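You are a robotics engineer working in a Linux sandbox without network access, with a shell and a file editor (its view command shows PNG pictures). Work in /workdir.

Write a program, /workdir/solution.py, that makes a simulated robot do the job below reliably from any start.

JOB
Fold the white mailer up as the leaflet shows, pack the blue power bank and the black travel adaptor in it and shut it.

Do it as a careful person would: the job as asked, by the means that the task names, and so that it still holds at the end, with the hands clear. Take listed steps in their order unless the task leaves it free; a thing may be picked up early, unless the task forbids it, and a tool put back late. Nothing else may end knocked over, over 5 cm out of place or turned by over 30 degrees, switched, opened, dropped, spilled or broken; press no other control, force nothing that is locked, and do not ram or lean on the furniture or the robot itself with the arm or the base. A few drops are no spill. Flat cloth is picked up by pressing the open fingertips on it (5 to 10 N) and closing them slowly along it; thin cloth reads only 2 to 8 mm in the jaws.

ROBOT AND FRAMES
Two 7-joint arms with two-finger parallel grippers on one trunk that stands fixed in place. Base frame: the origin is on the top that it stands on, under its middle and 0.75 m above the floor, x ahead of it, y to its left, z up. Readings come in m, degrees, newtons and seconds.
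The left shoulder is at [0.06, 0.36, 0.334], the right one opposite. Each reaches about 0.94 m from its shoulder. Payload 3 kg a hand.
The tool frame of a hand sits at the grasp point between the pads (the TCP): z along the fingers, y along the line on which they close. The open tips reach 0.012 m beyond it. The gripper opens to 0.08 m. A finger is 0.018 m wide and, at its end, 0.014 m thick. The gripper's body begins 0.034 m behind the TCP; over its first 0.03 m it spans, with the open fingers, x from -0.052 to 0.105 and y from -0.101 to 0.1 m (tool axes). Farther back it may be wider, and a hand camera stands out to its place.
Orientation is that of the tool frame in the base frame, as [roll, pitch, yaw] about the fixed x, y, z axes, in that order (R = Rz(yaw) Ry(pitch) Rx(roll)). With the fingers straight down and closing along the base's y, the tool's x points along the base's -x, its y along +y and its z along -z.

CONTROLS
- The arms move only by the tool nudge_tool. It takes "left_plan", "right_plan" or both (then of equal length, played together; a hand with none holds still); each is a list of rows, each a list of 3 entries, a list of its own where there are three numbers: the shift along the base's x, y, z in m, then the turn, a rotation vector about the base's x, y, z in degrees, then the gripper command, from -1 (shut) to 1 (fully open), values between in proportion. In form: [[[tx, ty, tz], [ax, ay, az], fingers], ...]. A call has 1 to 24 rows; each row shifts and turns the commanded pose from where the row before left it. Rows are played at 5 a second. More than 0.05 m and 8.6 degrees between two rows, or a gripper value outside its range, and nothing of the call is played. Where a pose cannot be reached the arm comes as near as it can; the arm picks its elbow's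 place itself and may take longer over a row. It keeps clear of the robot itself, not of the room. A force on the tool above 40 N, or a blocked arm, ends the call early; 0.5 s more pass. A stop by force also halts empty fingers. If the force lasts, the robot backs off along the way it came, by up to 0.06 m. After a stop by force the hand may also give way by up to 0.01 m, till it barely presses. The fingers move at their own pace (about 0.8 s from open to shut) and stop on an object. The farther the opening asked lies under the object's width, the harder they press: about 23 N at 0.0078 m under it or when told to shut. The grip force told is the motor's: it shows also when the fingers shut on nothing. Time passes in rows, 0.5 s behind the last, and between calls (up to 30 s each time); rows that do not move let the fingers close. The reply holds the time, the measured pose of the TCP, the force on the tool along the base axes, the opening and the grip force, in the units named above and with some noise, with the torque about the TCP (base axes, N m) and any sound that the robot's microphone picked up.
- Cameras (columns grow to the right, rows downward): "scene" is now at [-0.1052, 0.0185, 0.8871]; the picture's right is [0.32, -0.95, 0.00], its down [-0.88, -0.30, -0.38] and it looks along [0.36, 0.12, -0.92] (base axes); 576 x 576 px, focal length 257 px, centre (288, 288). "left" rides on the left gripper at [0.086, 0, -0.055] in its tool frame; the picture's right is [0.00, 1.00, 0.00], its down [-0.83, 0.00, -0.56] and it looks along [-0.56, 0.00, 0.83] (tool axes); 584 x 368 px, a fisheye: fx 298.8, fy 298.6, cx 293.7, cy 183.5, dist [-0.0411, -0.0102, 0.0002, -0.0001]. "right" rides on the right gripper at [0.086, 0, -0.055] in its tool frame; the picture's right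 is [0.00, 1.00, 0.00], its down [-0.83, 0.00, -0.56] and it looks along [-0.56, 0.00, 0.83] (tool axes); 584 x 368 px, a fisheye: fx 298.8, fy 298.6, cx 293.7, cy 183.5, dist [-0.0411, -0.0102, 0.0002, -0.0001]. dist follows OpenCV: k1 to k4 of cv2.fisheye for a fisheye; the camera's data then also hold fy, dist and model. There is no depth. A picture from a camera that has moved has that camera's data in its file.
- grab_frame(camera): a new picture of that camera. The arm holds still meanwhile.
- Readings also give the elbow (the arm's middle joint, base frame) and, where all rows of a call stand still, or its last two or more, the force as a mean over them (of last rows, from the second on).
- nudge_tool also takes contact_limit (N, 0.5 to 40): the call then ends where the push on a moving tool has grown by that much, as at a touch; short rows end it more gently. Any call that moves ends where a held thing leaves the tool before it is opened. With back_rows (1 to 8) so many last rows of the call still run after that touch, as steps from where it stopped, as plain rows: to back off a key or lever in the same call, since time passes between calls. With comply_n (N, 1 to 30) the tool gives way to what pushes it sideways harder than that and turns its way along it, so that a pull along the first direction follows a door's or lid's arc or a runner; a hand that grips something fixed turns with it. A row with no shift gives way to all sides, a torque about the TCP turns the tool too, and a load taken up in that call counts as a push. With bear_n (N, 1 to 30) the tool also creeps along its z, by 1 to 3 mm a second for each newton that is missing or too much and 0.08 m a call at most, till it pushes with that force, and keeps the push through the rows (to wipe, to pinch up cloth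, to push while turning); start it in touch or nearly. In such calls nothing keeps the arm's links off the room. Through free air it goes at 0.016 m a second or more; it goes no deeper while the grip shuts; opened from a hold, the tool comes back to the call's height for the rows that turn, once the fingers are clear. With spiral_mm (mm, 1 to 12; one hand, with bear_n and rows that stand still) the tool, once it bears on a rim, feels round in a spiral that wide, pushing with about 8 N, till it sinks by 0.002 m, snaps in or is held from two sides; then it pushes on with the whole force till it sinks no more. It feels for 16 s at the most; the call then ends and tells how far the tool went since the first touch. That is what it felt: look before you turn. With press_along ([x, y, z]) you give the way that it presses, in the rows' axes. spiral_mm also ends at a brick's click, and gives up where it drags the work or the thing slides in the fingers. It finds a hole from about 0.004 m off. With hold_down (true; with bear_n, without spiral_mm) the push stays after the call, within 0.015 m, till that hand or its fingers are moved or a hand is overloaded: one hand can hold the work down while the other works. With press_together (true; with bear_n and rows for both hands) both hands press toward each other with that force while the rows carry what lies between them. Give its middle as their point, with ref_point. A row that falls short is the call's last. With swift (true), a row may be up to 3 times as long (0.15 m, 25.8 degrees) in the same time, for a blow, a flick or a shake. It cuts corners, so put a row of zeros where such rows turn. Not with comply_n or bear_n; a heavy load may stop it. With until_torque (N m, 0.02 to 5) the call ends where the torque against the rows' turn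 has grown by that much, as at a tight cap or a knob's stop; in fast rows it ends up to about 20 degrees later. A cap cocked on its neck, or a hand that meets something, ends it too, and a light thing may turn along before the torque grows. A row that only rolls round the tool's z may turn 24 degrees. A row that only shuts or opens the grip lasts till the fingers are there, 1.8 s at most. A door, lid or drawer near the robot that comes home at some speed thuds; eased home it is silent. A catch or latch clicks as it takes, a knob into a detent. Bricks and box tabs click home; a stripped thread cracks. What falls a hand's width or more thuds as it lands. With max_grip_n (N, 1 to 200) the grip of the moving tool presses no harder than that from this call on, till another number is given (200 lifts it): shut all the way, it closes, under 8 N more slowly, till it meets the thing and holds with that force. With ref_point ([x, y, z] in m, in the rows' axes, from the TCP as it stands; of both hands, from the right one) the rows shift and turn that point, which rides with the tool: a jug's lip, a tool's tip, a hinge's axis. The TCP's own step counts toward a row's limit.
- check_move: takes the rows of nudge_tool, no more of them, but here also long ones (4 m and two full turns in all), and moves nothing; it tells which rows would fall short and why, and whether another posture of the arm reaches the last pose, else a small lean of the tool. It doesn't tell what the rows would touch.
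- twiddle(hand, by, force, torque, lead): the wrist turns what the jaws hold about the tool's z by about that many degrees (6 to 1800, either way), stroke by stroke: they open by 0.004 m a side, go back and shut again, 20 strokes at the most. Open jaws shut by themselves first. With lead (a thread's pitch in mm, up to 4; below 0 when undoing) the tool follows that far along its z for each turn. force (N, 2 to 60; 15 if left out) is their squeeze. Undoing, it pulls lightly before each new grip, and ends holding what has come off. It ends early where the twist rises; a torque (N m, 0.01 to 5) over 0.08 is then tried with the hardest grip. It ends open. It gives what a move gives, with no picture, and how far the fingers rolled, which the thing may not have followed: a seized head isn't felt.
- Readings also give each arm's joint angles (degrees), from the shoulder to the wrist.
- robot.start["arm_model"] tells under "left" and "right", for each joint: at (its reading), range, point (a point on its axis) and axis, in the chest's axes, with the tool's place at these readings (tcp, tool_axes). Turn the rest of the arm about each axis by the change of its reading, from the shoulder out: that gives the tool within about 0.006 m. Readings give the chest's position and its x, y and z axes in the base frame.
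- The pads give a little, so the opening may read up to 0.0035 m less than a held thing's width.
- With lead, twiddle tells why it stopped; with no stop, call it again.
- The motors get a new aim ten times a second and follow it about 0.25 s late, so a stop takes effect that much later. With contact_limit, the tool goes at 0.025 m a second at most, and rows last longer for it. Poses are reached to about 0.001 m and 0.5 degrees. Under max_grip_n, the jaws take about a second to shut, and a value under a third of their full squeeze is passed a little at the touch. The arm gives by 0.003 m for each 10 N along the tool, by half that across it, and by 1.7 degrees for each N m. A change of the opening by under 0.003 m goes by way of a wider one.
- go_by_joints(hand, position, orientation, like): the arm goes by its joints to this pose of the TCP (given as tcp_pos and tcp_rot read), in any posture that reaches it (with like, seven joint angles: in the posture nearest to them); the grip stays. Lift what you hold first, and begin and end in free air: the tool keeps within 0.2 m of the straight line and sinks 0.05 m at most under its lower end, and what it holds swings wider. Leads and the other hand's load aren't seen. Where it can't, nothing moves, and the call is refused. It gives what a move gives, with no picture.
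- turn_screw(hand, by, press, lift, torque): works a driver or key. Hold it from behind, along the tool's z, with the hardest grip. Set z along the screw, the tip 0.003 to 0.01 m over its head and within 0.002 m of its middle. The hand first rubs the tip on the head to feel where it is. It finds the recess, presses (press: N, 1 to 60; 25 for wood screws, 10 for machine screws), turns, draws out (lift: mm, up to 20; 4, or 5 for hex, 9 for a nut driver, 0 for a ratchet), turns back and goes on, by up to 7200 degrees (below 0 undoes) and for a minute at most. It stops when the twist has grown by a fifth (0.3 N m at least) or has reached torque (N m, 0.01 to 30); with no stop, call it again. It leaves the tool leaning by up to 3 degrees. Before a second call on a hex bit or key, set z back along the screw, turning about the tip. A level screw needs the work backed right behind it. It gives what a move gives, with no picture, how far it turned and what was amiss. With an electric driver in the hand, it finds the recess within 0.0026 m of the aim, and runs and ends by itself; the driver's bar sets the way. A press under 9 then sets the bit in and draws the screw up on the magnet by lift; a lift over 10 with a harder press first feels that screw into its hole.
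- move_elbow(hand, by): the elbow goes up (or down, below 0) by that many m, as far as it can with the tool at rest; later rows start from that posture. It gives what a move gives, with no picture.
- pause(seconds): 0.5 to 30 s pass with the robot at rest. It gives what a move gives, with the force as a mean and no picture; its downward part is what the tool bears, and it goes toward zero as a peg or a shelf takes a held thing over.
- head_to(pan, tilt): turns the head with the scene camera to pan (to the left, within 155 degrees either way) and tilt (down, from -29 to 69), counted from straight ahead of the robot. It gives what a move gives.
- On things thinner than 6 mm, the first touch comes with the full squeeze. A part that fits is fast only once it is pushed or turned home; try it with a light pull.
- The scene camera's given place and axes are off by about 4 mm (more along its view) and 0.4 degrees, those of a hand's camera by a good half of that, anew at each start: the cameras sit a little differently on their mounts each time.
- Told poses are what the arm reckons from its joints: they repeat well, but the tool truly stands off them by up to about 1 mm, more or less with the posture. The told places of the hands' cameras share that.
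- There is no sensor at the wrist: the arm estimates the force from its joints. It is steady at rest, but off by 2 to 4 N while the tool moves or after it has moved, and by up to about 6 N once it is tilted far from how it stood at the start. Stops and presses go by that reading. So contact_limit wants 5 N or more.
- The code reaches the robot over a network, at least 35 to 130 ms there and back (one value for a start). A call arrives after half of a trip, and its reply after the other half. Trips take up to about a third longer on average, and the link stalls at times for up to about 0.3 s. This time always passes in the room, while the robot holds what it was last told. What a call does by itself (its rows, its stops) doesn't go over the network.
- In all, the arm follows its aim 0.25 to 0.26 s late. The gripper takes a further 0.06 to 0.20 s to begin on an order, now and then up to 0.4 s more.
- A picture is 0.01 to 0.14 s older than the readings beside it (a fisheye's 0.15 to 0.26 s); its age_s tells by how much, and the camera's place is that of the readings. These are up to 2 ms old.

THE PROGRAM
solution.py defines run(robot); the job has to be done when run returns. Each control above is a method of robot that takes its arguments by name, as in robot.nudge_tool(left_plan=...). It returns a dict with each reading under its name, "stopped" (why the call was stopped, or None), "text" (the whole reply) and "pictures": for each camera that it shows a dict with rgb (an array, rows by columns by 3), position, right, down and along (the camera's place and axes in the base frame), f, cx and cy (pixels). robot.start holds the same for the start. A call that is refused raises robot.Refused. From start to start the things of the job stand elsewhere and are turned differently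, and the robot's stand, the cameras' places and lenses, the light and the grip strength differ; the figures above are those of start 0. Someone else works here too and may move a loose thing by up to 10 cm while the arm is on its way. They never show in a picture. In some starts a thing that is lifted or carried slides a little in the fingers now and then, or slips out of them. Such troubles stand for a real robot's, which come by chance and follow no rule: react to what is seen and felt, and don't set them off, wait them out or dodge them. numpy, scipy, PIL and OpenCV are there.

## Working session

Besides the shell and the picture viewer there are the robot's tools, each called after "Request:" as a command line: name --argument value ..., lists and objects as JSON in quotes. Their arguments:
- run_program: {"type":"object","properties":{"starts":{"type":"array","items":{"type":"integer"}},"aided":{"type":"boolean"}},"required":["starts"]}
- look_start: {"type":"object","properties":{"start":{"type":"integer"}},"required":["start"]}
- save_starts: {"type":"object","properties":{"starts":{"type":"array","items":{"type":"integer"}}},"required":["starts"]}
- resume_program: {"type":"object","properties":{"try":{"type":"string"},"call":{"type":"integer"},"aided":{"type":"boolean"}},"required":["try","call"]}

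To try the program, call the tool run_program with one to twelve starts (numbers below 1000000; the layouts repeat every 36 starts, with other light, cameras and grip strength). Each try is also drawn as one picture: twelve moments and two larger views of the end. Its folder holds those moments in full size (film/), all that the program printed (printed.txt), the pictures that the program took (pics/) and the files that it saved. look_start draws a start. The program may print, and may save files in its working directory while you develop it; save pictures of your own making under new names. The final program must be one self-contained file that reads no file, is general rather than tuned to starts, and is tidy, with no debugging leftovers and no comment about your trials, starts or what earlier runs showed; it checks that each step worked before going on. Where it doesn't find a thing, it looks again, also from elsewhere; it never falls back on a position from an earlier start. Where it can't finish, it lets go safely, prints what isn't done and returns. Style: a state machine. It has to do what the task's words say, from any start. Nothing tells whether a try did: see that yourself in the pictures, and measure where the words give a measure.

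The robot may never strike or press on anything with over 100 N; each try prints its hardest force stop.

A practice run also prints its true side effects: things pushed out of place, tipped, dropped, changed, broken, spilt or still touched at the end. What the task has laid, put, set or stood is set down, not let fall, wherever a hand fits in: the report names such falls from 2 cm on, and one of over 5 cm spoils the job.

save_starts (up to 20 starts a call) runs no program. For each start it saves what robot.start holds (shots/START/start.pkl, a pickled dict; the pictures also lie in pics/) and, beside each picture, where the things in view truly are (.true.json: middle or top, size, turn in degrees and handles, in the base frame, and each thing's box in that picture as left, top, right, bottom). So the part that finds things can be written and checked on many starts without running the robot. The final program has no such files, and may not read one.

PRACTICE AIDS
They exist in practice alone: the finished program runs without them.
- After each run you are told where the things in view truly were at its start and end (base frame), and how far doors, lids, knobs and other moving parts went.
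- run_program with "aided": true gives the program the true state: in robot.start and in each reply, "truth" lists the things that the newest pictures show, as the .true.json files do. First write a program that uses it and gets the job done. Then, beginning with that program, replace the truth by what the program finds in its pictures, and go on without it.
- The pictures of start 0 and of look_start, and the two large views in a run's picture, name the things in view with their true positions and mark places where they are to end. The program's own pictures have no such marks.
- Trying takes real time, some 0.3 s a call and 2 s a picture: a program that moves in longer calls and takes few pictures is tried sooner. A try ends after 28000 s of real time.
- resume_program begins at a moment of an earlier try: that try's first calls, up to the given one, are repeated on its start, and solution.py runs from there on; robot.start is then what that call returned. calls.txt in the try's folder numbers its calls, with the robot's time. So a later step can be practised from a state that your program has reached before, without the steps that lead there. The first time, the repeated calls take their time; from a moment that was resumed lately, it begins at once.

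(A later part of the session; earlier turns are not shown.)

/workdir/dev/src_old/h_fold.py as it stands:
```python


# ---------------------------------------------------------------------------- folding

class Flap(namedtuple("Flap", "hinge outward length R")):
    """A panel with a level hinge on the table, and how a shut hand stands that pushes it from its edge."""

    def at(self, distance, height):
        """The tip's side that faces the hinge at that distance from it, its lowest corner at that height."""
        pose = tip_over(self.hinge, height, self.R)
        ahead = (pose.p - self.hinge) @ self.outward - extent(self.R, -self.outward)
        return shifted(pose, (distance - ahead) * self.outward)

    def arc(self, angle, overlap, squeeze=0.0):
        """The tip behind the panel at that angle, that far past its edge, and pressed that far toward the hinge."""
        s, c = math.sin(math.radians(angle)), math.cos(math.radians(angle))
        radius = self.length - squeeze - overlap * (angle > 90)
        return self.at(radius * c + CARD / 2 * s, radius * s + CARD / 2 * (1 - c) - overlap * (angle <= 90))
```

```bash
cd /workdir; cat dev/src/f_items.py dev/src/g_slide.py dev/src/i_job.py
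```

```text
# ---------------------------------------------------------------------------- handling the two items

Grasp = namedtuple("Grasp", "hand R")
ASIDE = 0.42  # An item that far to the side is clear of the folding.


def in_the_way(item, place):
    return (footprint(item, place)[:, 1] * np.sign(place.y)).min() < (0.345 if place.y > 0 else 0.315)


class Handler:
    """Picks the items up and sets them down."""

    def __init__(self, rig, eyes):
        self.rig, self.eyes = rig, eyes

    def grasps(self, item, place, leans=(0,), skews=(0,)):
        """The grasps on two flat sides that the arms reach with ease, the most upright first."""
        options = []
        for hand in HANDS:
            radius = np.linalg.norm(place.at() - FOOT[hand])
            for turn in range(90, 450, 360 // item.ways):
                for skew in skews:
                    for lean in leans:
                        yaw = place.yaw + turn + skew
                        if radius < 0.75:
                            options.append((lean + 1.5 * abs(skew) + 25 * (radius > 0.45) - turn % 180 / 90,
                                            Grasp(hand, attitude(yaw, lean, yaw))))
        for _, grasp in sorted(options, key=lambda option: option[0]):
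            if self.rig.can_work(grasp.hand, tip_over(place.at(), 0.004, grasp.R)):
                yield grasp

    def parking(self, item, grasp):
        """The pose that sets an item down at the side of the table, where an upright hand gets it again; or None."""
        room, hand = self.eyes.room_for(item), grasp.hand
        spots = Room.cells()[::2, ::2].reshape(-1, 2)
        radius = np.linalg.norm(spots - FOOT[hand][:2], axis=1)
        margin = np.minimum(room.distance(spots) - 0.02, room.inside(spots))
        cost = np.abs(radius - 0.38) + 4 * np.maximum(0.09 - margin, 0)
        usable = np.flatnonzero((margin > 0.06) & (radius > 0.345) & (radius < 0.6) & (spots[:, 0] > 0.1)
                                & (spots[:, 1] * SIDE[hand] > ASIDE))
        lean = math.degrees(math.acos(min(1, -grasp.R[2, 2])))
        for spot in spots[usable[np.argsort(cost[usable])[:20]]]:
            outward = bearing(spot - FOOT[hand][:2])
            for yaw in (outward, 90 * SIDE[hand], 0, -40 * SIDE[hand]):
                pose = tip_over(spot, 0.004, attitude(yaw, lean, yaw))
                if self.rig.ease(hand, pose) > 0.3 and self.rig.can_work(hand, tip_over(spot, 0.004, attitude(yaw))):
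                    return pose
        return None

    def draw_out(self, item, place):
        """Drags an item that no grasp reaches away from the nearer arm's foot, by a fingertip on its top."""
        rig = self.rig
        nearer = min(HANDS, key=lambda name: np.linalg.norm(place.at() - FOOT[name]))
        outward = bearing(place.at() - FOOT[nearer])
        way = 0.07 * heading(outward * 0.4)
        for hand, lean, share in itertools.product((nearer, OTHER[nearer]), (25, 35, 45, 58), (1, 0.7, 0.4, 0)):
            start = tip_over(place.at(), item.height, attitude(share * outward, lean, share * outward))
            if rig.can_work(hand, start, shifted(start, way)):
                rig.rest(OTHER[hand])
                rig.hover(hand, start, 0)
                rig.descend({hand: start}, 0.004)
                rig.by(hand, -0.0065 * UP, step=0.0015)
                rig.by(hand, way, step=0.005)
                rig.leave(hand)
                self.eyes.item_near(item, place.moved(way), hand)
                return
        raise Trouble("the %s is out of reach" % item.name)

    def holds(self, grasp):
        return 0.043 < self.rig.gap(grasp.hand) < 0.067

    def pick(self, item, place, grasp, height):
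        """Grips an item with the fingertips at a height and lifts it a little."""
        rig, hand = self.rig, grasp.hand
        over = tip_over(place.at(), item.height + 0.06, grasp.R)
        rig.rest(OTHER[hand])
        rig.hover(hand, over, OPEN)
        rig.descend({hand: over}, 0)
        seen = self.eyes.item_near(item, place, hand)
        if np.linalg.norm(seen.at() - place.at()) > 0.02 or abs(seen.yaw - place.yaw) > 12:
            raise Trouble("the %s lies elsewhere now" % item.name)
        R = about(UP, seen.yaw - place.yaw) @ grasp.R
        rig.must({hand: tip_over(seen.at(), item.height + 0.01, R)}, step=0.025)
        if rig.feel(hand, tip_over(seen.at(), height, R), step=0.004, limit=8):
            raise Trouble("a finger came down on the %s" % item.name)
        rig.grip(hand, 0, max_grip_n=200)
        if not (self.holds(grasp) and rig.by(hand, 0.02 * UP, step=0.01) and self.holds(grasp)):
            self.set_down(grasp, tip_over(seen.at(), height, R))
            raise Trouble("the fingers did not get the %s" % item.name)

    def carry(self, item, grasp, goal, low):
        """Takes an item round the arm's foot, low and over the table, so that a slip does no harm."""
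        rig, room, hand = self.rig, self.eyes.room_for(item, only_tall=True), grasp.hand
        way = np.linspace(polar(hand, rig.aim[hand]), polar(hand, goal), 21)
        for values in way[1:-1]:
            while values[1] > 0.245 and room.inside(FOOT[hand] + values[1] * heading(values[0])) < 0.045:
                values[1] -= 0.005
            values[5] = max(values[5], 170 * (0.31 - values[1]))
        near_things = room.distance(np.array([from_polar(hand, values).p for values in way])) < 0.11
        way[:, 2] = low + TIP + np.where(np.convolve(near_things, np.ones(3), "same") > 0, 0.09, 0.02)
        rig.must({hand: [from_polar(hand, values) for values in way]}, step=0.025)
        if not self.holds(grasp):
            self.eyes.forget(item)
            raise Trouble("the %s slipped out of the fingers" % item.name)

    def set_down(self, grasp, pose):
        rig, hand = self.rig, grasp.hand
        rig.move({hand: shifted(pose, 0.015 * UP)}, step=0.015)
        rig.feel(hand, shifted(pose, -0.002 * UP), step=0.003, limit=7)
        rig.grip(hand, OPEN)
        rig.leave(hand, over=0.04)

    def park(self, item, grasp, height):
        """Sets down at the side what the hand holds."""
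        pose = shifted(self.parking(item, grasp), (height - 0.004) * UP)
        self.carry(item, grasp, pose, height)
        self.set_down(grasp, pose)
        self.eyes.item_near(item, Place(*pose.p[:2], bearing(pose.R[:, 1])), grasp.hand)

    def put_aside(self, item):
        place = self.eyes.item(item)
        grasps = self.grasps(item, place, (0, 14, 28, 40), (0, -15, 15))
        grasp = next((grasp for grasp in grasps if self.parking(item, grasp)), None)
        if grasp is None:
            self.draw_out(item, place)
        else:
            self.pick(item, place, grasp, 0.004)
            self.park(item, grasp, 0.004)

    def pack(self, item, box, X):
        """Lowers an item into the mailer till the hand's body meets the rim, a finger's width over the bottom."""
        rig, place, height = self.rig, self.eyes.item(item), 0.012
        grasp = next(self.grasps(item, place), None)
        if grasp is None:
            self.put_aside(item)
            return
        hand, R = grasp.hand, attitude(box.yaw + 90)
        self.pick(item, place, grasp, height)
        beside = tip_over(box.at(-SIDE[hand] * 0.16, 0.01), 0.09 + height, R)
        self.carry(item, grasp, beside, height)
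        rig.must({hand: [beside, tip_over(box.at(X, 0.004), 0.09 + height, R)]}, step=0.025)
        if not self.holds(grasp):
            self.eyes.forget(item)
            raise Trouble("the %s slipped out of the fingers" % item.name)
        if rig.feel(hand, tip_over(box.at(X, 0.004), 0.038, R), step=0.008, limit=8) and rig.pose(hand).p[2] > 0.075:
            rig.must({hand: [tip_over(box.at(X, 0.004), 0.09 + height, R), beside]}, step=0.02)
            self.park(item, grasp, height)
            raise Trouble("the %s met the rim" % item.name)
        rig.feel(hand, tip_over(box.at(X, 0.004), 0.028, R))
        rig.grip(hand, rig.gap(hand) + 0.008)
        rig.dwell(1)
        rig.leave(hand, over=0.06)
        self.eyes.forget(item)


# ---------------------------------------------------------------------------- sliding the flat blank

DRAG_SPOTS = np.array([(X, Y) for X in np.arange(-0.2, 0.21, 0.025) for Y in np.arange(-0.105, 0.29, 0.025)
                       if cv2.pointPolygonTest(OUTLINE.astype(np.float32), (X, Y), True) > 0.02])


class Slider:
    """Shifts and turns the blank on the table with a shut hand."""

    def __init__(self, rig, eyes):
        self.rig, self.eyes = rig, eyes

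    def come_down(self, hand, pose):
        rig = self.rig
        rig.rest(OTHER[hand])
        rig.hover(hand, pose, 0)
        rig.descend({hand: pose}, 0.004)

    def push(self, hand, path, way_in):
        rig = self.rig
        ends = (path[0], path[len(path) // 2], path[-1])
        turn = wrap(bearing(path[-1] - path[-2]) - bearing(path[2] - path[1])) if len(path) > 3 else 0

        def poses(yaw, points):
            return [tip_over(point, 0.0008, attitude(yaw + turn * share))
                    for point, share in zip(points, np.linspace(0, 1, len(points)))]

        def comfort(yaw):
            return min(rig.ease(hand, pose) for pose in poses(yaw, ends)) - abs(wrap(yaw)) / 1000

        way = poses(max((way_in + quarter for quarter in (0, 90, 180, 270)), key=comfort), path)
        self.come_down(hand, way[0])
        rig.move({hand: way[0]}, step=0.002)
        rig.move({hand: way}, step=0.009)
        away = path[-2] - path[-1]
        rig.by(hand, np.r_[0.004 * away / np.linalg.norm(away), 0.003])
        rig.leave(hand)

    def drag_pose(self, spots, shift):
        """The first of the spots that a hand, on a corner of its fingertip, can take along the shift."""
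        best = (-math.inf, None, None)
        for rank, spot in enumerate(spots):
            for hand in sorted(HANDS, key=lambda name: -(spot[1] + shift[1] / 2) * SIDE[name]):
                outward = bearing(spot + shift / 2 - FOOT[hand])
                for toward in (outward / 2, 0, outward):
                    pose = tip_over(spot, CARD, attitude(toward + 30 * SIDE[hand], 22, toward))
                    ease = min(self.rig.ease(hand, place) for place in (pose, shifted(pose, shift), above(hand, pose, HOVER)))
                    best = max(best, (min(ease, 0.5) - 0.01 * rank, hand, pose), key=lambda option: option[0])
                    if ease >= 0.5:
                        return hand, pose
        if best[0] < 0:
            raise Trouble("no hand reaches the mailer")
        return best[1:]

    def drag(self, place, shift):
        """Drags from a spot in line with the blank's middle, so that it turns little."""
        rig, room = self.rig, self.eyes.room
        shift = vec(shift[0], shift[1], 0)
        shift *= min(1.03, 0.24 / np.linalg.norm(shift))
        spots = place.spread(DRAG_SPOTS)
        arm = spots - place.spread(MIDDLE)
        aside = np.abs(arm[:, 0] * shift[1] - arm[:, 1] * shift[0]) / np.linalg.norm(shift)
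        usable = np.all([(room.inside(points) > 0.02) & (points[:, 0] > 0.125)
                         & (np.linalg.norm(points - FOOT[hand][:2], axis=1) > 0.24)
                         for points in (spots, spots + shift[:2]) for hand in HANDS], 0)
        order = np.argsort(3 * aside + np.linalg.norm(arm, axis=1) + 10 * ~usable)[:16]
        hand, pose = self.drag_pose([np.r_[spot, 0] for spot in spots[order]], shift)
        self.come_down(hand, pose)
        if rig.move({hand: shifted(pose, -0.003 * UP)}, step=0.0015):
            rig.by(hand, shift, step=0.006)
        rig.leave(hand)
        self.eyes.expect(place.moved(shift))

    def slide(self, place, goal):
        """One push or drag that takes the blank toward its goal."""
        hand, path, way_in = plan_slide(place, goal, self.eyes.room_for(None))
        if hand:
            self.push(hand, path, way_in)
        else:
            self.drag(place, path)


# ---------------------------------------------------------------------------- the job

class Job:
    """A state machine. A state looks first: it works and stays till its goal is seen, and then names the next."""

    # State: what it brings about, and how often it may be entered.
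    STATES = {
        "survey": ("finding the things", 3),
        "clear": ("making room", 9),
        "lay_out": ("laying the blank out", 36),
        "tuck": ("creasing the tuck flap", 6),
        "wings": ("folding the lid's wings", 10),
        "back": ("folding the back wall", 5),
        "front": ("folding the front wall", 7),
        "left_ears": ("turning the left ears in", 7),
        "right_ears": ("turning the right ears in", 7),
        "right_side": ("locking the right side", 7),
        "left_side": ("locking the left side", 6),
        "pack": ("packing the power bank and the adaptor", 14),
        "lid": ("shutting the lid", 10),
    }

    def __init__(self, rig, eyes):
        self.rig, self.eyes = rig, eyes
        self.handler, self.slider, self.folder = Handler(rig, eyes), Slider(rig, eyes), Folder(rig, eyes)

    def run(self, state="survey"):
        visits = dict.fromkeys(self.STATES, 0)
        while state != "done" and visits[state] < self.STATES[state][1]:
            visits[state] += 1
            try:
                state = getattr(self, state)() or state
            except (Trouble, self.rig.robot.Refused) as trouble:
                print("While %s: %s." % (self.STATES[state][0], trouble))
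                self.rig.let_go(*HANDS)
        try:
            self.rig.rest(*HANDS)
        except Trouble as trouble:
            print("While drawing back: %s." % trouble)
        left = list(self.STATES)[list(self.STATES).index(state):] if state != "done" else []
        print("Not done: %s." % ", ".join(self.STATES[name][0] for name in left) if left else "Done.")

    def survey(self):
        self.eyes.survey()
        return "clear"

    def clear(self):
        for item in ITEMS:
            if in_the_way(item, self.eyes.item(item)):
                return self.handler.put_aside(item)
        return "lay_out"

    def lay_out(self):
        place = self.eyes.blank()
        if any(in_the_way(item, self.eyes.item(item)) for item in ITEMS):
            return "clear"
        if abs(place.x - FLAT_PLACE.x) > 0.009 or not near(place, FLAT_PLACE, 0.02, 3.4):
            return self.slider.slide(place, FLAT_PLACE)
        self.eyes.calibrate()
        return "tuck"

    def tuck(self):
        shape = self.eyes.look()
        if shape.angles["tuck"] > 40:
            return "wings"
        if not near(shape.place, FLAT_PLACE, 0.03, 7):
            return "lay_out"
        return self.folder.crease_tuck(shape)

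    def wings(self):
        shape = self.eyes.look()
        hands = [hand for hand in HANDS if shape.angles[hand + " wing"] < 82]
        if not hands:
            return "back"
        if near(shape.place, WING_PLACE, 0.022, 8):
            return self.folder.crease_wings(shape, hands)
        if shape.angles["right wing"] > 75:
            return self.folder.carry(shape, WING_PLACE)
        if abs(wrap(shape.place.yaw - WING_PLACE.yaw)) < 6:
            return self.slider.drag(shape.place, WING_PLACE.at() - shape.place.at())
        return self.slider.slide(shape.place, WING_PLACE)

    def back(self):
        shape = self.eyes.look()
        if shape.angles["back"] > 60:
            return "front"
        return self.folder.crease_back(shape)

    def front(self):
        shape = self.eyes.look()
        if shape.angles["front"] > 70:
            return "left_ears"
        if not near(shape.place, SIDE_PLACE["left"], 0.02, 4):
            return self.folder.carry(shape, SIDE_PLACE["left"])
        return self.folder.crease_front(shape)

    def ears(self, hand, following):
        shape = self.eyes.look()
        walls = [wall for wall in ("front", "back") if shape.angles["%s %s ear" % (hand, wall)] < 76]
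        if not walls:
            return following
        if not near(shape.place, SIDE_PLACE[hand], 0.02, 4):
            return self.folder.carry(shape, SIDE_PLACE[hand])
        return self.folder.turn_ears(shape, hand, walls)

    def left_ears(self):
        return self.ears("left", "right_ears")

    def right_ears(self):
        return self.ears("right", "right_side")

    @staticmethod
    def locked(shape, hand):
        return shape.angles[hand + " outer"] > 80 and shape.angles[hand + " top"] + shape.angles[hand + " inner"] > 165

    def right_side(self):
        shape = self.eyes.look()
        if self.locked(shape, "right"):
            return "left_side"
        if not near(shape.place, SIDE_PLACE["right"], 0.02, 4):
            return self.folder.carry(shape, SIDE_PLACE["right"])
        return self.folder.fold_right_side(shape)

    def left_side(self):
        shape = self.eyes.look()
        if self.locked(shape, "left"):
            return "pack"
        return self.folder.fold_left_side(shape)

    def pack(self):
        shape = self.eyes.look()
        inside = self.eyes.packed()
        if len(inside) == len(ITEMS):
            return "lid"
        if not near(shape.place, PACK_PLACE, 0.02, 6):
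            return self.folder.carry(shape, PACK_PLACE)
        item = next(item for item in ITEMS if item not in inside)
        side = -np.sign(sum(inside.values()) + 1e-6)
        return self.handler.pack(item, shape.place, side * (0.026 if item == BANK else 0.03))

    def lid(self):
        shape = self.eyes.look()
        if shape.angles["back"] + shape.angles["lid"] > 175:
            return "done"
        if shape.angles["lid"] < 0 and not near(shape.place, PACK_PLACE, 0.025, 10):
            return self.folder.carry(shape, PACK_PLACE)
        return self.folder.work_lid(shape)


def run(robot):
    rig = Rig(robot)
    Job(rig, Eyes(rig)).run()
```

```bash
cd /workdir; cat dev/src/h_fold.py
```

```text
# ---------------------------------------------------------------------------- folding

# Where the mailer has to lie for each step, so that both arms have room and the table still bears it.
FLAT_PLACE = Place(0.052, 0, -90)
WING_PLACE = Place(0.122, 0, -90)
BACK_PLACE = Place(0.146, 0, -90)
SIDE_PLACE = {"left": Place(0.295, -0.04, -90), "right": Place(0.295, 0.075, -90)}
LAST_WALL_PLACE = Place(0.322, -0.056, -90)
PACK_PLACE = Place(0.28, 0, -90)

SPRUNG = 16  # The angle at which a panel rests after its first lift.
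# Angles of a side's outer wall and of its inner wall against that, as the side is first lifted and then rolled.
SIDE_LIFT = ((3, 11), (7, 13), (10, 15), (13, 19), (16, 23), (19, 26), (25, 29), (31, 32), (38, 35), (45, 38), (50, 42))
SIDE_RAISE = ((18, 2), (22, 3), (25, 5), (27, 11), (28, 22), (33, 25), (38, 29), (45, 33), (52, 37), (62, 41), (75, 46))
SIDE_ROLL = ((87, 55), (90, 70), (90, 80), (90, 90))
# Opening, X and height of fingertips that squeeze a side; they rise as its tabs ride up on the bottom.
SIDE_SQUEEZE = ((0.04, 0.0755, 0.033), (0.032, 0.0795, 0.033), (0.024, 0.0835, 0.032), (0.02, 0.085, 0.0335),
                (0.016, 0.087, 0.0355), (0.012, 0.0885, 0.0375), (0.0085, 0.0895, 0.039))
# Slope of the lid, distance of the rear fingertip from its hinge, and opening, as the lid is shut.
LID_SHUT = ((100, 0.11, 0.044), (110, 0.103, 0.044), (120, 0.096, 0.044), (128, 0.089, 0.044), (134, 0.083, 0.044),
            (138, 0.079, 0.044), (143, 0.075, 0.044), (148, 0.073, 0.044), (153, 0.072, 0.044), (157, 0.072, 0.05),
            (159, 0.071, 0.058), (161, 0.07, 0.066), (163, 0.069, 0.074), (166, 0.067, 0.08), (172, 0.066, 0.08),
            (178, 0.066, 0.08), (183, 0.066, 0.08))
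LID_HINGE = vec(0.063, 0.074)


def slope(degrees):
    return heading(degrees)[:2]


def side_edge(outer, inner, length=0.07):
    """X and height of the point on the outside of an inner wall that lies that far from its hinge."""
    return (vec(0.093, CARD / 2) + 0.073 * slope(outer) + 0.007 * slope(outer + inner / 2)
            + length * slope(outer + inner) + CARD / 2 * slope(outer + inner - 90))


def near(place, goal, distance=0.012, angle=3.0):
    return np.linalg.norm(place.at() - goal.at()) < distance and abs(wrap(place.yaw - goal.yaw)) < angle


class Flap(namedtuple("Flap", "hinge outward length R")):
    """A panel with a level hinge on the table, and how a shut hand stands that pushes it from its edge."""

    def at(self, distance, height):
        """The tip's side that faces the hinge at that distance from it, its lowest corner at that height."""
        pose = tip_over(self.hinge, height, self.R)
        ahead = (pose.p - self.hinge) @ self.outward - extent(self.R, -self.outward)
        return shifted(pose, (distance - ahead) * self.outward)

    def beyond(self, gap, height):
        return self.at(self.length + gap, height)

    def arc(self, angle, overlap, squeeze=0.0):
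        """The tip behind the panel at that angle, that far past its edge, and pressed that far toward the hinge."""
        c, s = slope(angle)
        radius = self.length - squeeze - overlap * (angle > 90)
        return self.at(radius * c + CARD / 2 * s, radius * s + CARD / 2 * (1 - c) - overlap * (angle <= 90))


class Folder:
    """The folds of the mailer. Card springs back, so each crease is bent well past where it is to stay."""

    def __init__(self, rig, eyes):
        self.rig, self.eyes = rig, eyes

    def approach(self, hand, pose, opening):
        """Hovers over a pose and makes sure that the mailer is still where it was."""
        self.rig.hover(hand, pose, opening)
        self.eyes.confirm(hand)

    def hold_down(self, hand, pose, opening):
        self.rig.rest(OTHER[hand])
        self.approach(hand, pose, opening)
        self.rig.press(hand, pose)

    def pinch(self, hand, pose, **options):
        rig = self.rig
        rig.opening[hand] = 0.01
        rig.must({hand: pose}, step=0.003)
        rig.grip(hand, 0, **options)
        if not 0.0012 < rig.gap(hand) < 0.006:
            raise Trouble("the fingers missed the card")

    # ------------------------------------------------------------------------ panels with a level hinge

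    def prise(self, flaps):
        """Lifts flat panels by pushing on their cut edges, so that they stay far enough up for a finger."""
        rig = self.rig
        heights = rig.seat({hand: flap.beyond(0.008, 0) for hand, flap in flaps.items()})
        if len(flaps) == 1:
            (hand, flap), = flaps.items()
            if not rig.feel(hand, flap.beyond(-0.008, heights[hand])):
                raise Trouble("the finger missed an edge")
            error = (rig.pose(hand).p - flap.beyond(0, 0).p) @ flap.outward
            flaps = {hand: flap._replace(hinge=flap.hinge + error * flap.outward)}
        rig.must({hand: flap.beyond(-0.003, heights[hand]) for hand, flap in flaps.items()}, step=0.002, wait=1)
        rig.must({hand: [flap.arc(angle, -heights[hand], 0.003) for angle in np.linspace(2, 47, 10)]
                  for hand, flap in flaps.items()})
        rig.must({hand: [flap.arc(47, 0, -0.006), flap.beyond(0.01, 0.6 * flap.length)]
                  for hand, flap in flaps.items()}, step=0.012)

    def bend(self, flaps, start, top, overlap):
        """Pushes raised panels over to the top angle, with the tips at last that far past their edges."""
        rig = self.rig
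        start = min(start, 80)
        rig.must({hand: [flap.arc(start, -0.02, -0.008), flap.arc(start, 0.011, -0.007)]
                  for hand, flap in flaps.items()}, step=0.012)
        up = np.r_[np.linspace(start, 90, math.ceil((90 - start) / 7) + 1), np.arange(top, 95, -6.0)[::-1]]
        rig.must({hand: [flap.arc(angle, np.interp(angle, (90, 120, max(top, 121)), (0.011, 0.013, overlap)),
                                  0.002 * (angle < 110)) for angle in up] for hand, flap in flaps.items()})
        rig.dwell()
        rig.must({hand: [flap.arc(angle, np.interp(angle, (120, max(top, 121)), (0.013, overlap)))
                         for angle in np.arange(top - 10, 0.55 * top - 25, -10)] for hand, flap in flaps.items()})

    def fold_flap(self, hand, flap, angle, top, overlap=0.013):
        self.rig.hover(hand, flap.beyond(0.008, 0), 0)
        if angle < 9:
            self.prise({hand: flap})
        else:
            self.rig.descend({hand: flap.arc(min(angle, 80), 0, -0.008)}, 0.02)
        self.bend({hand: flap}, max(angle, SPRUNG), top, overlap)
        self.rig.leave(*HANDS, over=0.05)

    def crease_tuck(self, shape):
        """The tuck flap is left springy: pressing on the front wall, it keeps the lid shut."""
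        box = shape.place
        self.hold_down("left", tip_over(box.at(-0.068, 0.12), CARD, attitude(box.yaw + 18)), 0.04)
        flap = Flap(box.at(0.04, 0.254), heading(box.yaw + 90), 0.0665, attitude(box.yaw + 180))
        self.fold_flap("right", flap, shape.angles["tuck"], 112)

    def crease_wings(self, shape, hands):
        """Two flat wings are prised against each other; else one is folded while the other hand holds the lid."""
        rig, box = self.rig, shape.place
        broad = {hand: Flap(box.at(-SIDE[hand] * 0.082, 0.206), heading(box.yaw + 90 + 90 * SIDE[hand]), 0.063,
                            attitude(box.yaw + 90)) for hand in HANDS}
        narrow = {hand: flap._replace(R=attitude(box.yaw + 90 - 90 * SIDE[hand])) for hand, flap in broad.items()}
        if max(shape.angles[hand + " wing"] for hand in HANDS) < 9:
            rig.hover("left", broad["left"].beyond(0.008, 0), 0)
            self.approach("right", broad["right"].beyond(0.008, 0), 0)
            self.prise(broad)
            self.bend(narrow, SPRUNG, 154, 0.024)
            rig.leave(*HANDS, over=0.05)
            return
        hand, other = hands[0], OTHER[hands[0]]
        self.hold_down(other, tip_over(box.at(-SIDE[other] * 0.075, 0.09), CARD,
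                                       attitude(box.yaw + 90 - 70 * SIDE[other])), 0)
        self.fold_flap(hand, narrow[hand], shape.angles[hand + " wing"], 154, 0.024)

    def crease_front(self, shape):
        box = shape.place
        self.hold_down("left", tip_over(box.at(-0.115, 0.042), CARD, attitude(box.yaw - 90, 4, box.yaw - 90)), 0.07)
        flap = Flap(box.at(0.025, -0.0615), heading(box.yaw - 90), 0.0725, attitude(box.yaw + 180))
        self.fold_flap("right", flap, shape.angles["front"], 140)

    # ------------------------------------------------------------------------ the back wall, by a wing of the lid

    @staticmethod
    def on_wing(box, back, short=0.0):
        """The right hand on the right wing, with the back wall at an angle and the lid level."""
        Y, z = vec(0.0615, CARD / 2) + (0.0725 - short) * slope(back) + (0.062, 0.03)
        return Pose(box.at(0.082, Y, z), attitude(box.yaw + 90))

    def take_wing(self, shape):
        rig, pose = self.rig, self.on_wing(shape.place, shape.angles["back"])
        self.approach("right", pose, 0.03)
        rig.descend({"right": pose}, 0.05)
        rig.must({"right": pose}, step=0.015)
        self.pinch("right", pose)

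    def drop_wing(self, goal, back):
        rig = self.rig
        rig.must({"right": self.on_wing(goal, back)}, step=0.012)
        self.eyes.expect(goal)
        rig.grip("right", 0.03)
        rig.leave("right", over=0.06)

    def crease_back(self, shape):
        """The wing cranks the back wall over and then takes the mailer forward."""
        rig, box, back = self.rig, BACK_PLACE, shape.angles["back"]
        hold = tip_over(box.at(-0.058, -0.034), CARD, attitude(box.yaw + 90))
        rig.rest("right")
        rig.hover("left", hold, 0.04)
        self.take_wing(shape)
        rig.must({"right": self.on_wing(box, back)}, step=0.01)
        self.eyes.expect(box)
        rig.press("left", shifted(hold, -0.001 * UP))
        for start in (back, 80):
            rig.must({"right": [self.on_wing(box, angle, 0.0005) for angle in np.arange(137, start, -6.5)[::-1]]})
            rig.dwell()
            rig.must({"right": [self.on_wing(box, angle, 0.0005) for angle in np.linspace(130, 80, 7)]})
        rig.leave("left")
        self.drop_wing(SIDE_PLACE["left"], 73)

    # ------------------------------------------------------------------------ carrying by the front wall

    @staticmethod
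    def on_front(box, X, lean=0.0):
        return tip_over(box.at(X, -0.0615 - lean), 0.056, attitude(box.yaw + 180))

    def take_front(self, shape, X):
        rig = self.rig
        start = self.on_front(shape.place, X, 0.05 * slope(shape.angles["front"])[0])
        rig.rest("left")
        self.approach("right", start, 0.03)
        rig.descend({"right": start}, 0.03)
        rig.must({"right": start}, step=0.015)
        self.pinch("right", self.on_front(shape.place, X), max_grip_n=200)

    def drop_front(self, goal, X):
        rig = self.rig
        rig.move({"right": self.on_front(goal, X)}, step=0.01)
        self.eyes.expect(goal)
        rig.grip("right", 0.03)
        rig.leave("right")

    def carry(self, shape, goal):
        if shape.angles["front"] > 60:
            self.take_front(shape, 0.03)
            self.drop_front(goal, 0.03)
        else:
            self.rig.rest("left")
            self.take_wing(shape)
            self.drop_wing(goal, shape.angles["back"])

    # ------------------------------------------------------------------------ the ears

    def turn_ear(self, shape, hand, wall):
        """On a back ear the hand leans out, so that it passes the lid's wing."""
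        rig, box = self.rig, shape.place
        sx, sy = -SIDE[hand], 1 if wall == "back" else -1

        def fork(angle, lean_out=0.0):
            c, s = slope(angle)
            along = sx * c * heading(box.yaw) - sy * s * heading(box.yaw + 90)
            lean = np.interp(angle, (50, 120), (0, 16)) if wall == "back" else 0
            point = box.at(sx * 0.09, sy * (0.0615 + lean_out)) + (0.049 if wall == "back" else 0.042) * along
            return tip_over(point, 0.05 - 0.009 * slope(lean)[1], attitude(bearing(-along), lean, bearing(along)))

        start = max(shape.angles["%s %s ear" % (hand, wall)], 0)
        rig.hover(hand, fork(start, 0.012), 0.05)
        rig.descend({hand: fork(start, 0.012)}, 0.035)
        rig.must({hand: shifted(fork(start, 0.012), 0.002 * UP)}, step=0.02)
        self.pinch(hand, fork(start), max_grip_n=12)
        rig.must({hand: [fork(angle) for angle in np.arange(153, start, -8.0)[::-1]]}, wait=1)
        rig.dwell()
        rig.must({hand: [fork(angle) for angle in np.linspace(153, 88, 9)]})
        rig.grip(hand, 0.02, max_grip_n=200)
        rig.leave(hand, over=0.04)

    def turn_ears(self, shape, hand, walls):
        box, other = shape.place, OTHER[hand]
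        X = 0.175 if other == "right" else -0.155
        self.hold_down(other, tip_over(box.at(X, 0.04), CARD, attitude(box.yaw + 90 - 90 * SIDE[other])), 0)
        for wall in walls:
            self.turn_ear(shape, hand, wall)
        self.rig.leave(other, over=0.01)

    def gather_ears(self, box):
        """The left hand draws both left ears together, which stands the front and back walls up and holds the box."""
        rig = self.rig
        steps = [(opening, tip_over(box.at(-0.092, Y), z, attitude(box.yaw + turn))) for opening, Y, z, turn in (
            (0.044, 0.004, 0.07, 6), (0.036, 0.003, 0.068, 9), (0.028, 0.002, 0.066, 12), (0.02, 0.001, 0.063, 15),
            (0.012, 0, 0.06, 18), (0.006, 0, 0.057, 18))]
        rig.rest("right")
        self.approach("left", steps[0][1], steps[0][0])
        rig.descend({"left": steps[0][1]}, 0.012)
        for rig.opening["left"], pose in steps:
            rig.must({"left": pose}, step=0.002, wait=1)

    # ------------------------------------------------------------------------ the side walls

    def lift_side(self, box, hand):
        """Prises a side up on one corner of the fingertip, gets the other corner below its edge and creases it."""
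        rig, sx = self.rig, -SIDE[hand]
        upright, outward = attitude(box.yaw + 90 + 90 * sx), sx * heading(box.yaw)
        radial = bearing(box.at(sx * 0.25) - FOOT[hand])
        first = upright.T @ (-0.009 * outward - 0.0145 * heading(box.yaw + 90)) + TIP * UP

        def touching(corner, Y, X, z, yaw, lean):
            R = about(heading(radial + 90), lean) @ about(UP, -sx * yaw) @ upright
            return Pose(box.at(sx * X, Y, z) - R @ corner, R)

        def on_first(X, z, yaw=6, lean=0):
            return touching(first, -0.0145, X, z, yaw, lean)

        rig.hover(hand, on_first(0.251, 0), 0)
        height = rig.seat({hand: on_first(0.251, 0)})[hand]
        if not rig.feel(hand, on_first(0.235, height)):
            raise Trouble("the finger missed an edge")
        box = box.moved((rig.pose(hand).p - on_first(0.243, 0).p) @ outward * outward)
        rig.must({hand: on_first(0.24, height)}, step=0.001, wait=1)
        lift = [side_edge(0, angle, 0.0665) + (0, height) for angle in (1, 3, 6, 10)]
        rig.must({hand: [on_first(*point) for point in lift]})
        X, z = lift[-1]
        flush = on_first(X, z, 0, 15)
        second = flush.R.T @ (box.at(sx * X, 0.0145, z) - flush.p)
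        rig.must({hand: [on_first(X, z, 6, lean) for lean in (4, 8, 12, 15, 15)] + [on_first(X, z, 3, 15), flush]
                  + [touching(second, 0.0145, X, z, yaw, lean) for yaw, lean in (
                      (-3, 15), (-5, 15), (-5, 15), (-5, 11), (-5, 7), (-5, 3), (-5, 0), (0, 0))]})
        path = [side_edge(*angles) + (-0.0035 if angles[0] < 20 else -0.002, height) for angles in SIDE_LIFT]
        rig.must({hand: [touching(second, 0.0145, X, z, 0, 0) for X, z in path]}, step=0.01)
        rig.dwell(2)
        rig.must({hand: [on_first(0.19, 0.12, 0), on_first(0.225, 0.1, 0)]}, step=0.015)
        return box

    def roll_side(self, box, hand):
        """One finger rolls the inner wall over the ears, and both squeeze the side till its tabs click home."""
        rig, sx, R = self.rig, -SIDE[hand], attitude(box.yaw + 90)

        def astride(X, z):
            return tip_over(box.at(sx * X, 0.004), z, R)

        def face(X, z):
            return astride(X + 0.0145 + rig.opening[hand] / 2, z)

        def behind(outer, inner, squeeze=0.0):
            over = outer + inner > 90
            X, z = side_edge(outer, inner, 0.07 - 0.015 * over)
            return face(X - squeeze, z - 0.015 * (not over))

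        rig.must({hand: [face(0.245, 0.08), face(0.25, 0.04)]}, step=0.015)
        rig.must({hand: [behind(*angles, 0.001) for angles in SIDE_RAISE]}, step=0.012)
        for rig.opening[hand] in (0.016, 0.032, 0.048, 0.065):
            rig.must({hand: behind(*SIDE_RAISE[-1], 0.001)})
        rig.must({hand: [behind(*angles) for angles in SIDE_ROLL] + [face(0.033, 0.063)]}, step=0.008)
        for rig.opening[hand] in (0.056, 0.048):
            rig.must({hand: face(0.033, 0.063)})
        rig.must({hand: face(0.033, 0.033)}, step=0.005)
        rig.clicks = 0
        for rig.opening[hand], X, z in SIDE_SQUEEZE:
            rig.must({hand: astride(X, z)}, step=0.002, wait=1 if rig.opening[hand] > 0.022 else 2)
        for force in (6, 9, 6):
            rig.opening[hand] = 0.014
            rig.must({hand: astride(0.0895, 0.039)}, step=0.003, wait=2)
            if rig.clicks >= 2:
                break
            rig.opening[hand] = 0
            rig.must({hand: astride(0.0885, 0.039)}, wait=4, max_grip_n=force)
            for z in (0.034, 0.031, 0.029, 0.027, 0.025):
                if rig.clicks < 2 and rig.force(hand)[2] < 22:
                    rig.move({hand: astride(0.0885, z)}, step=0.002, wait=1)
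        rig.grip(hand, 0.03, max_grip_n=200)
        rig.leave(hand, over=0.055)

    def fold_side(self, shape, hand):
        rig, box = self.rig, shape.place
        if shape.angles[hand + " outer"] < 12:
            box = self.lift_side(box, hand)
        else:
            pose = tip_over(box.at(-SIDE[hand] * 0.26), 0.1, attitude(box.yaw + 90))
            rig.hover(hand, pose, 0)
            rig.descend({hand: pose}, 0)
        self.eyes.expect(box)
        seen = self.eyes.glance(hand)
        if seen.angles[hand + " outer"] < 12:
            raise Trouble("the side did not stay up")
        self.roll_side(seen.place, hand)

    def fold_right_side(self, shape):
        self.gather_ears(shape.place)
        self.fold_side(shape, "right")
        self.rig.leave("left")

    def fold_left_side(self, shape):
        rig = self.rig
        self.take_front(shape, 0.07)
        try:
            hold = self.on_front(LAST_WALL_PLACE, 0.07)
            rig.must({"right": hold}, step=0.01)
            rig.must({"right": shifted(hold, -0.003 * UP)}, step=0.001)
            self.fold_side(shape._replace(place=LAST_WALL_PLACE), "left")
        finally:
            rig.let_go("left")
            rig.rest("left")
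            self.drop_front(PACK_PLACE, 0.07)

    # ------------------------------------------------------------------------ the lid

    def raise_lid(self, box, start):
        rig, R = self.rig, attitude(box.yaw + 90, 20, box.yaw + 90)

        def behind(angle, gap):
            past = angle > 70
            Y, z = (LID_HINGE + (0.108 if past else 0.1215) * slope(angle) + CARD / 2 * slope(angle - 90)
                    + 0.0103 * slope(-20) + TIP * past * slope(70))
            return Pose(box.at(0, Y + gap, z), R)

        self.approach("right", shifted(behind(start, 0.04), 0.06 * UP), 0)
        rig.must({"right": [behind(start, 0.04), behind(start, 0.015)]}, step=0.02)
        rig.must({"right": [behind(start, 0)] + [behind(angle, -0.002) for angle in np.arange(105, start, -5)[::-1]]},
                 step=0.012)
        rig.dwell(2)
        rig.must({"right": [behind(angle, 0) for angle in (95, 85, 75, 71)]})
        rig.by("right", 0.1 * UP, step=0.015)

    def tuck_lid(self, box, start):
        """Astride the lid's front crease, one finger pushes the lid down and the other steers the tuck flap in."""
        rig = self.rig

        def astride(angle, distance):
            Y, z = LID_HINGE + distance * slope(angle) + CARD / 2 * slope(angle - 90)
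            return tip_over(box.at(0, Y - rig.opening["right"] / 2), z, attitude(box.yaw + 180))

        rig.opening["right"] = LID_SHUT[0][2]
        first = shifted(astride(start, 0.12), 0.008 * heading(box.yaw + 90))
        self.approach("right", shifted(first, 0.055 * UP), LID_SHUT[0][2])
        rig.must({"right": shifted(first, 0.055 * UP)}, wait=3)
        rig.must({"right": shifted(first, -0.006 * UP)}, step=0.008)
        for angle, distance, opening in LID_SHUT:
            if angle > start + 5:
                rig.opening["right"] = opening
                rig.must({"right": astride(angle, distance)}, step=0.006)
                if rig.force("right")[2] > 14:
                    break
        rig.dwell()
        rig.by("right", 0.03 * UP, step=0.006)
        rig.leave("right")

    def press_lid(self, box):
        pose = tip_over(box.at(0, -0.035), 0.0755, attitude(box.yaw + 180))
        self.approach("right", pose, 0)
        self.rig.descend({"right": pose}, 0.035)
        self.rig.move({"right": shifted(pose, -0.004 * UP)}, step=0.004)
        self.rig.dwell()
        self.rig.leave("right")

    def work_lid(self, shape):
        """Does the next thing that the lid needs."""
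        start = shape.angles["back"] + shape.angles["lid"]
        self.rig.rest("left")
        if start < 75:
            self.raise_lid(shape.place, start - 3)
        elif start < 155:
            self.tuck_lid(shape.place, start)
        else:
            self.press_lid(shape.place)
```

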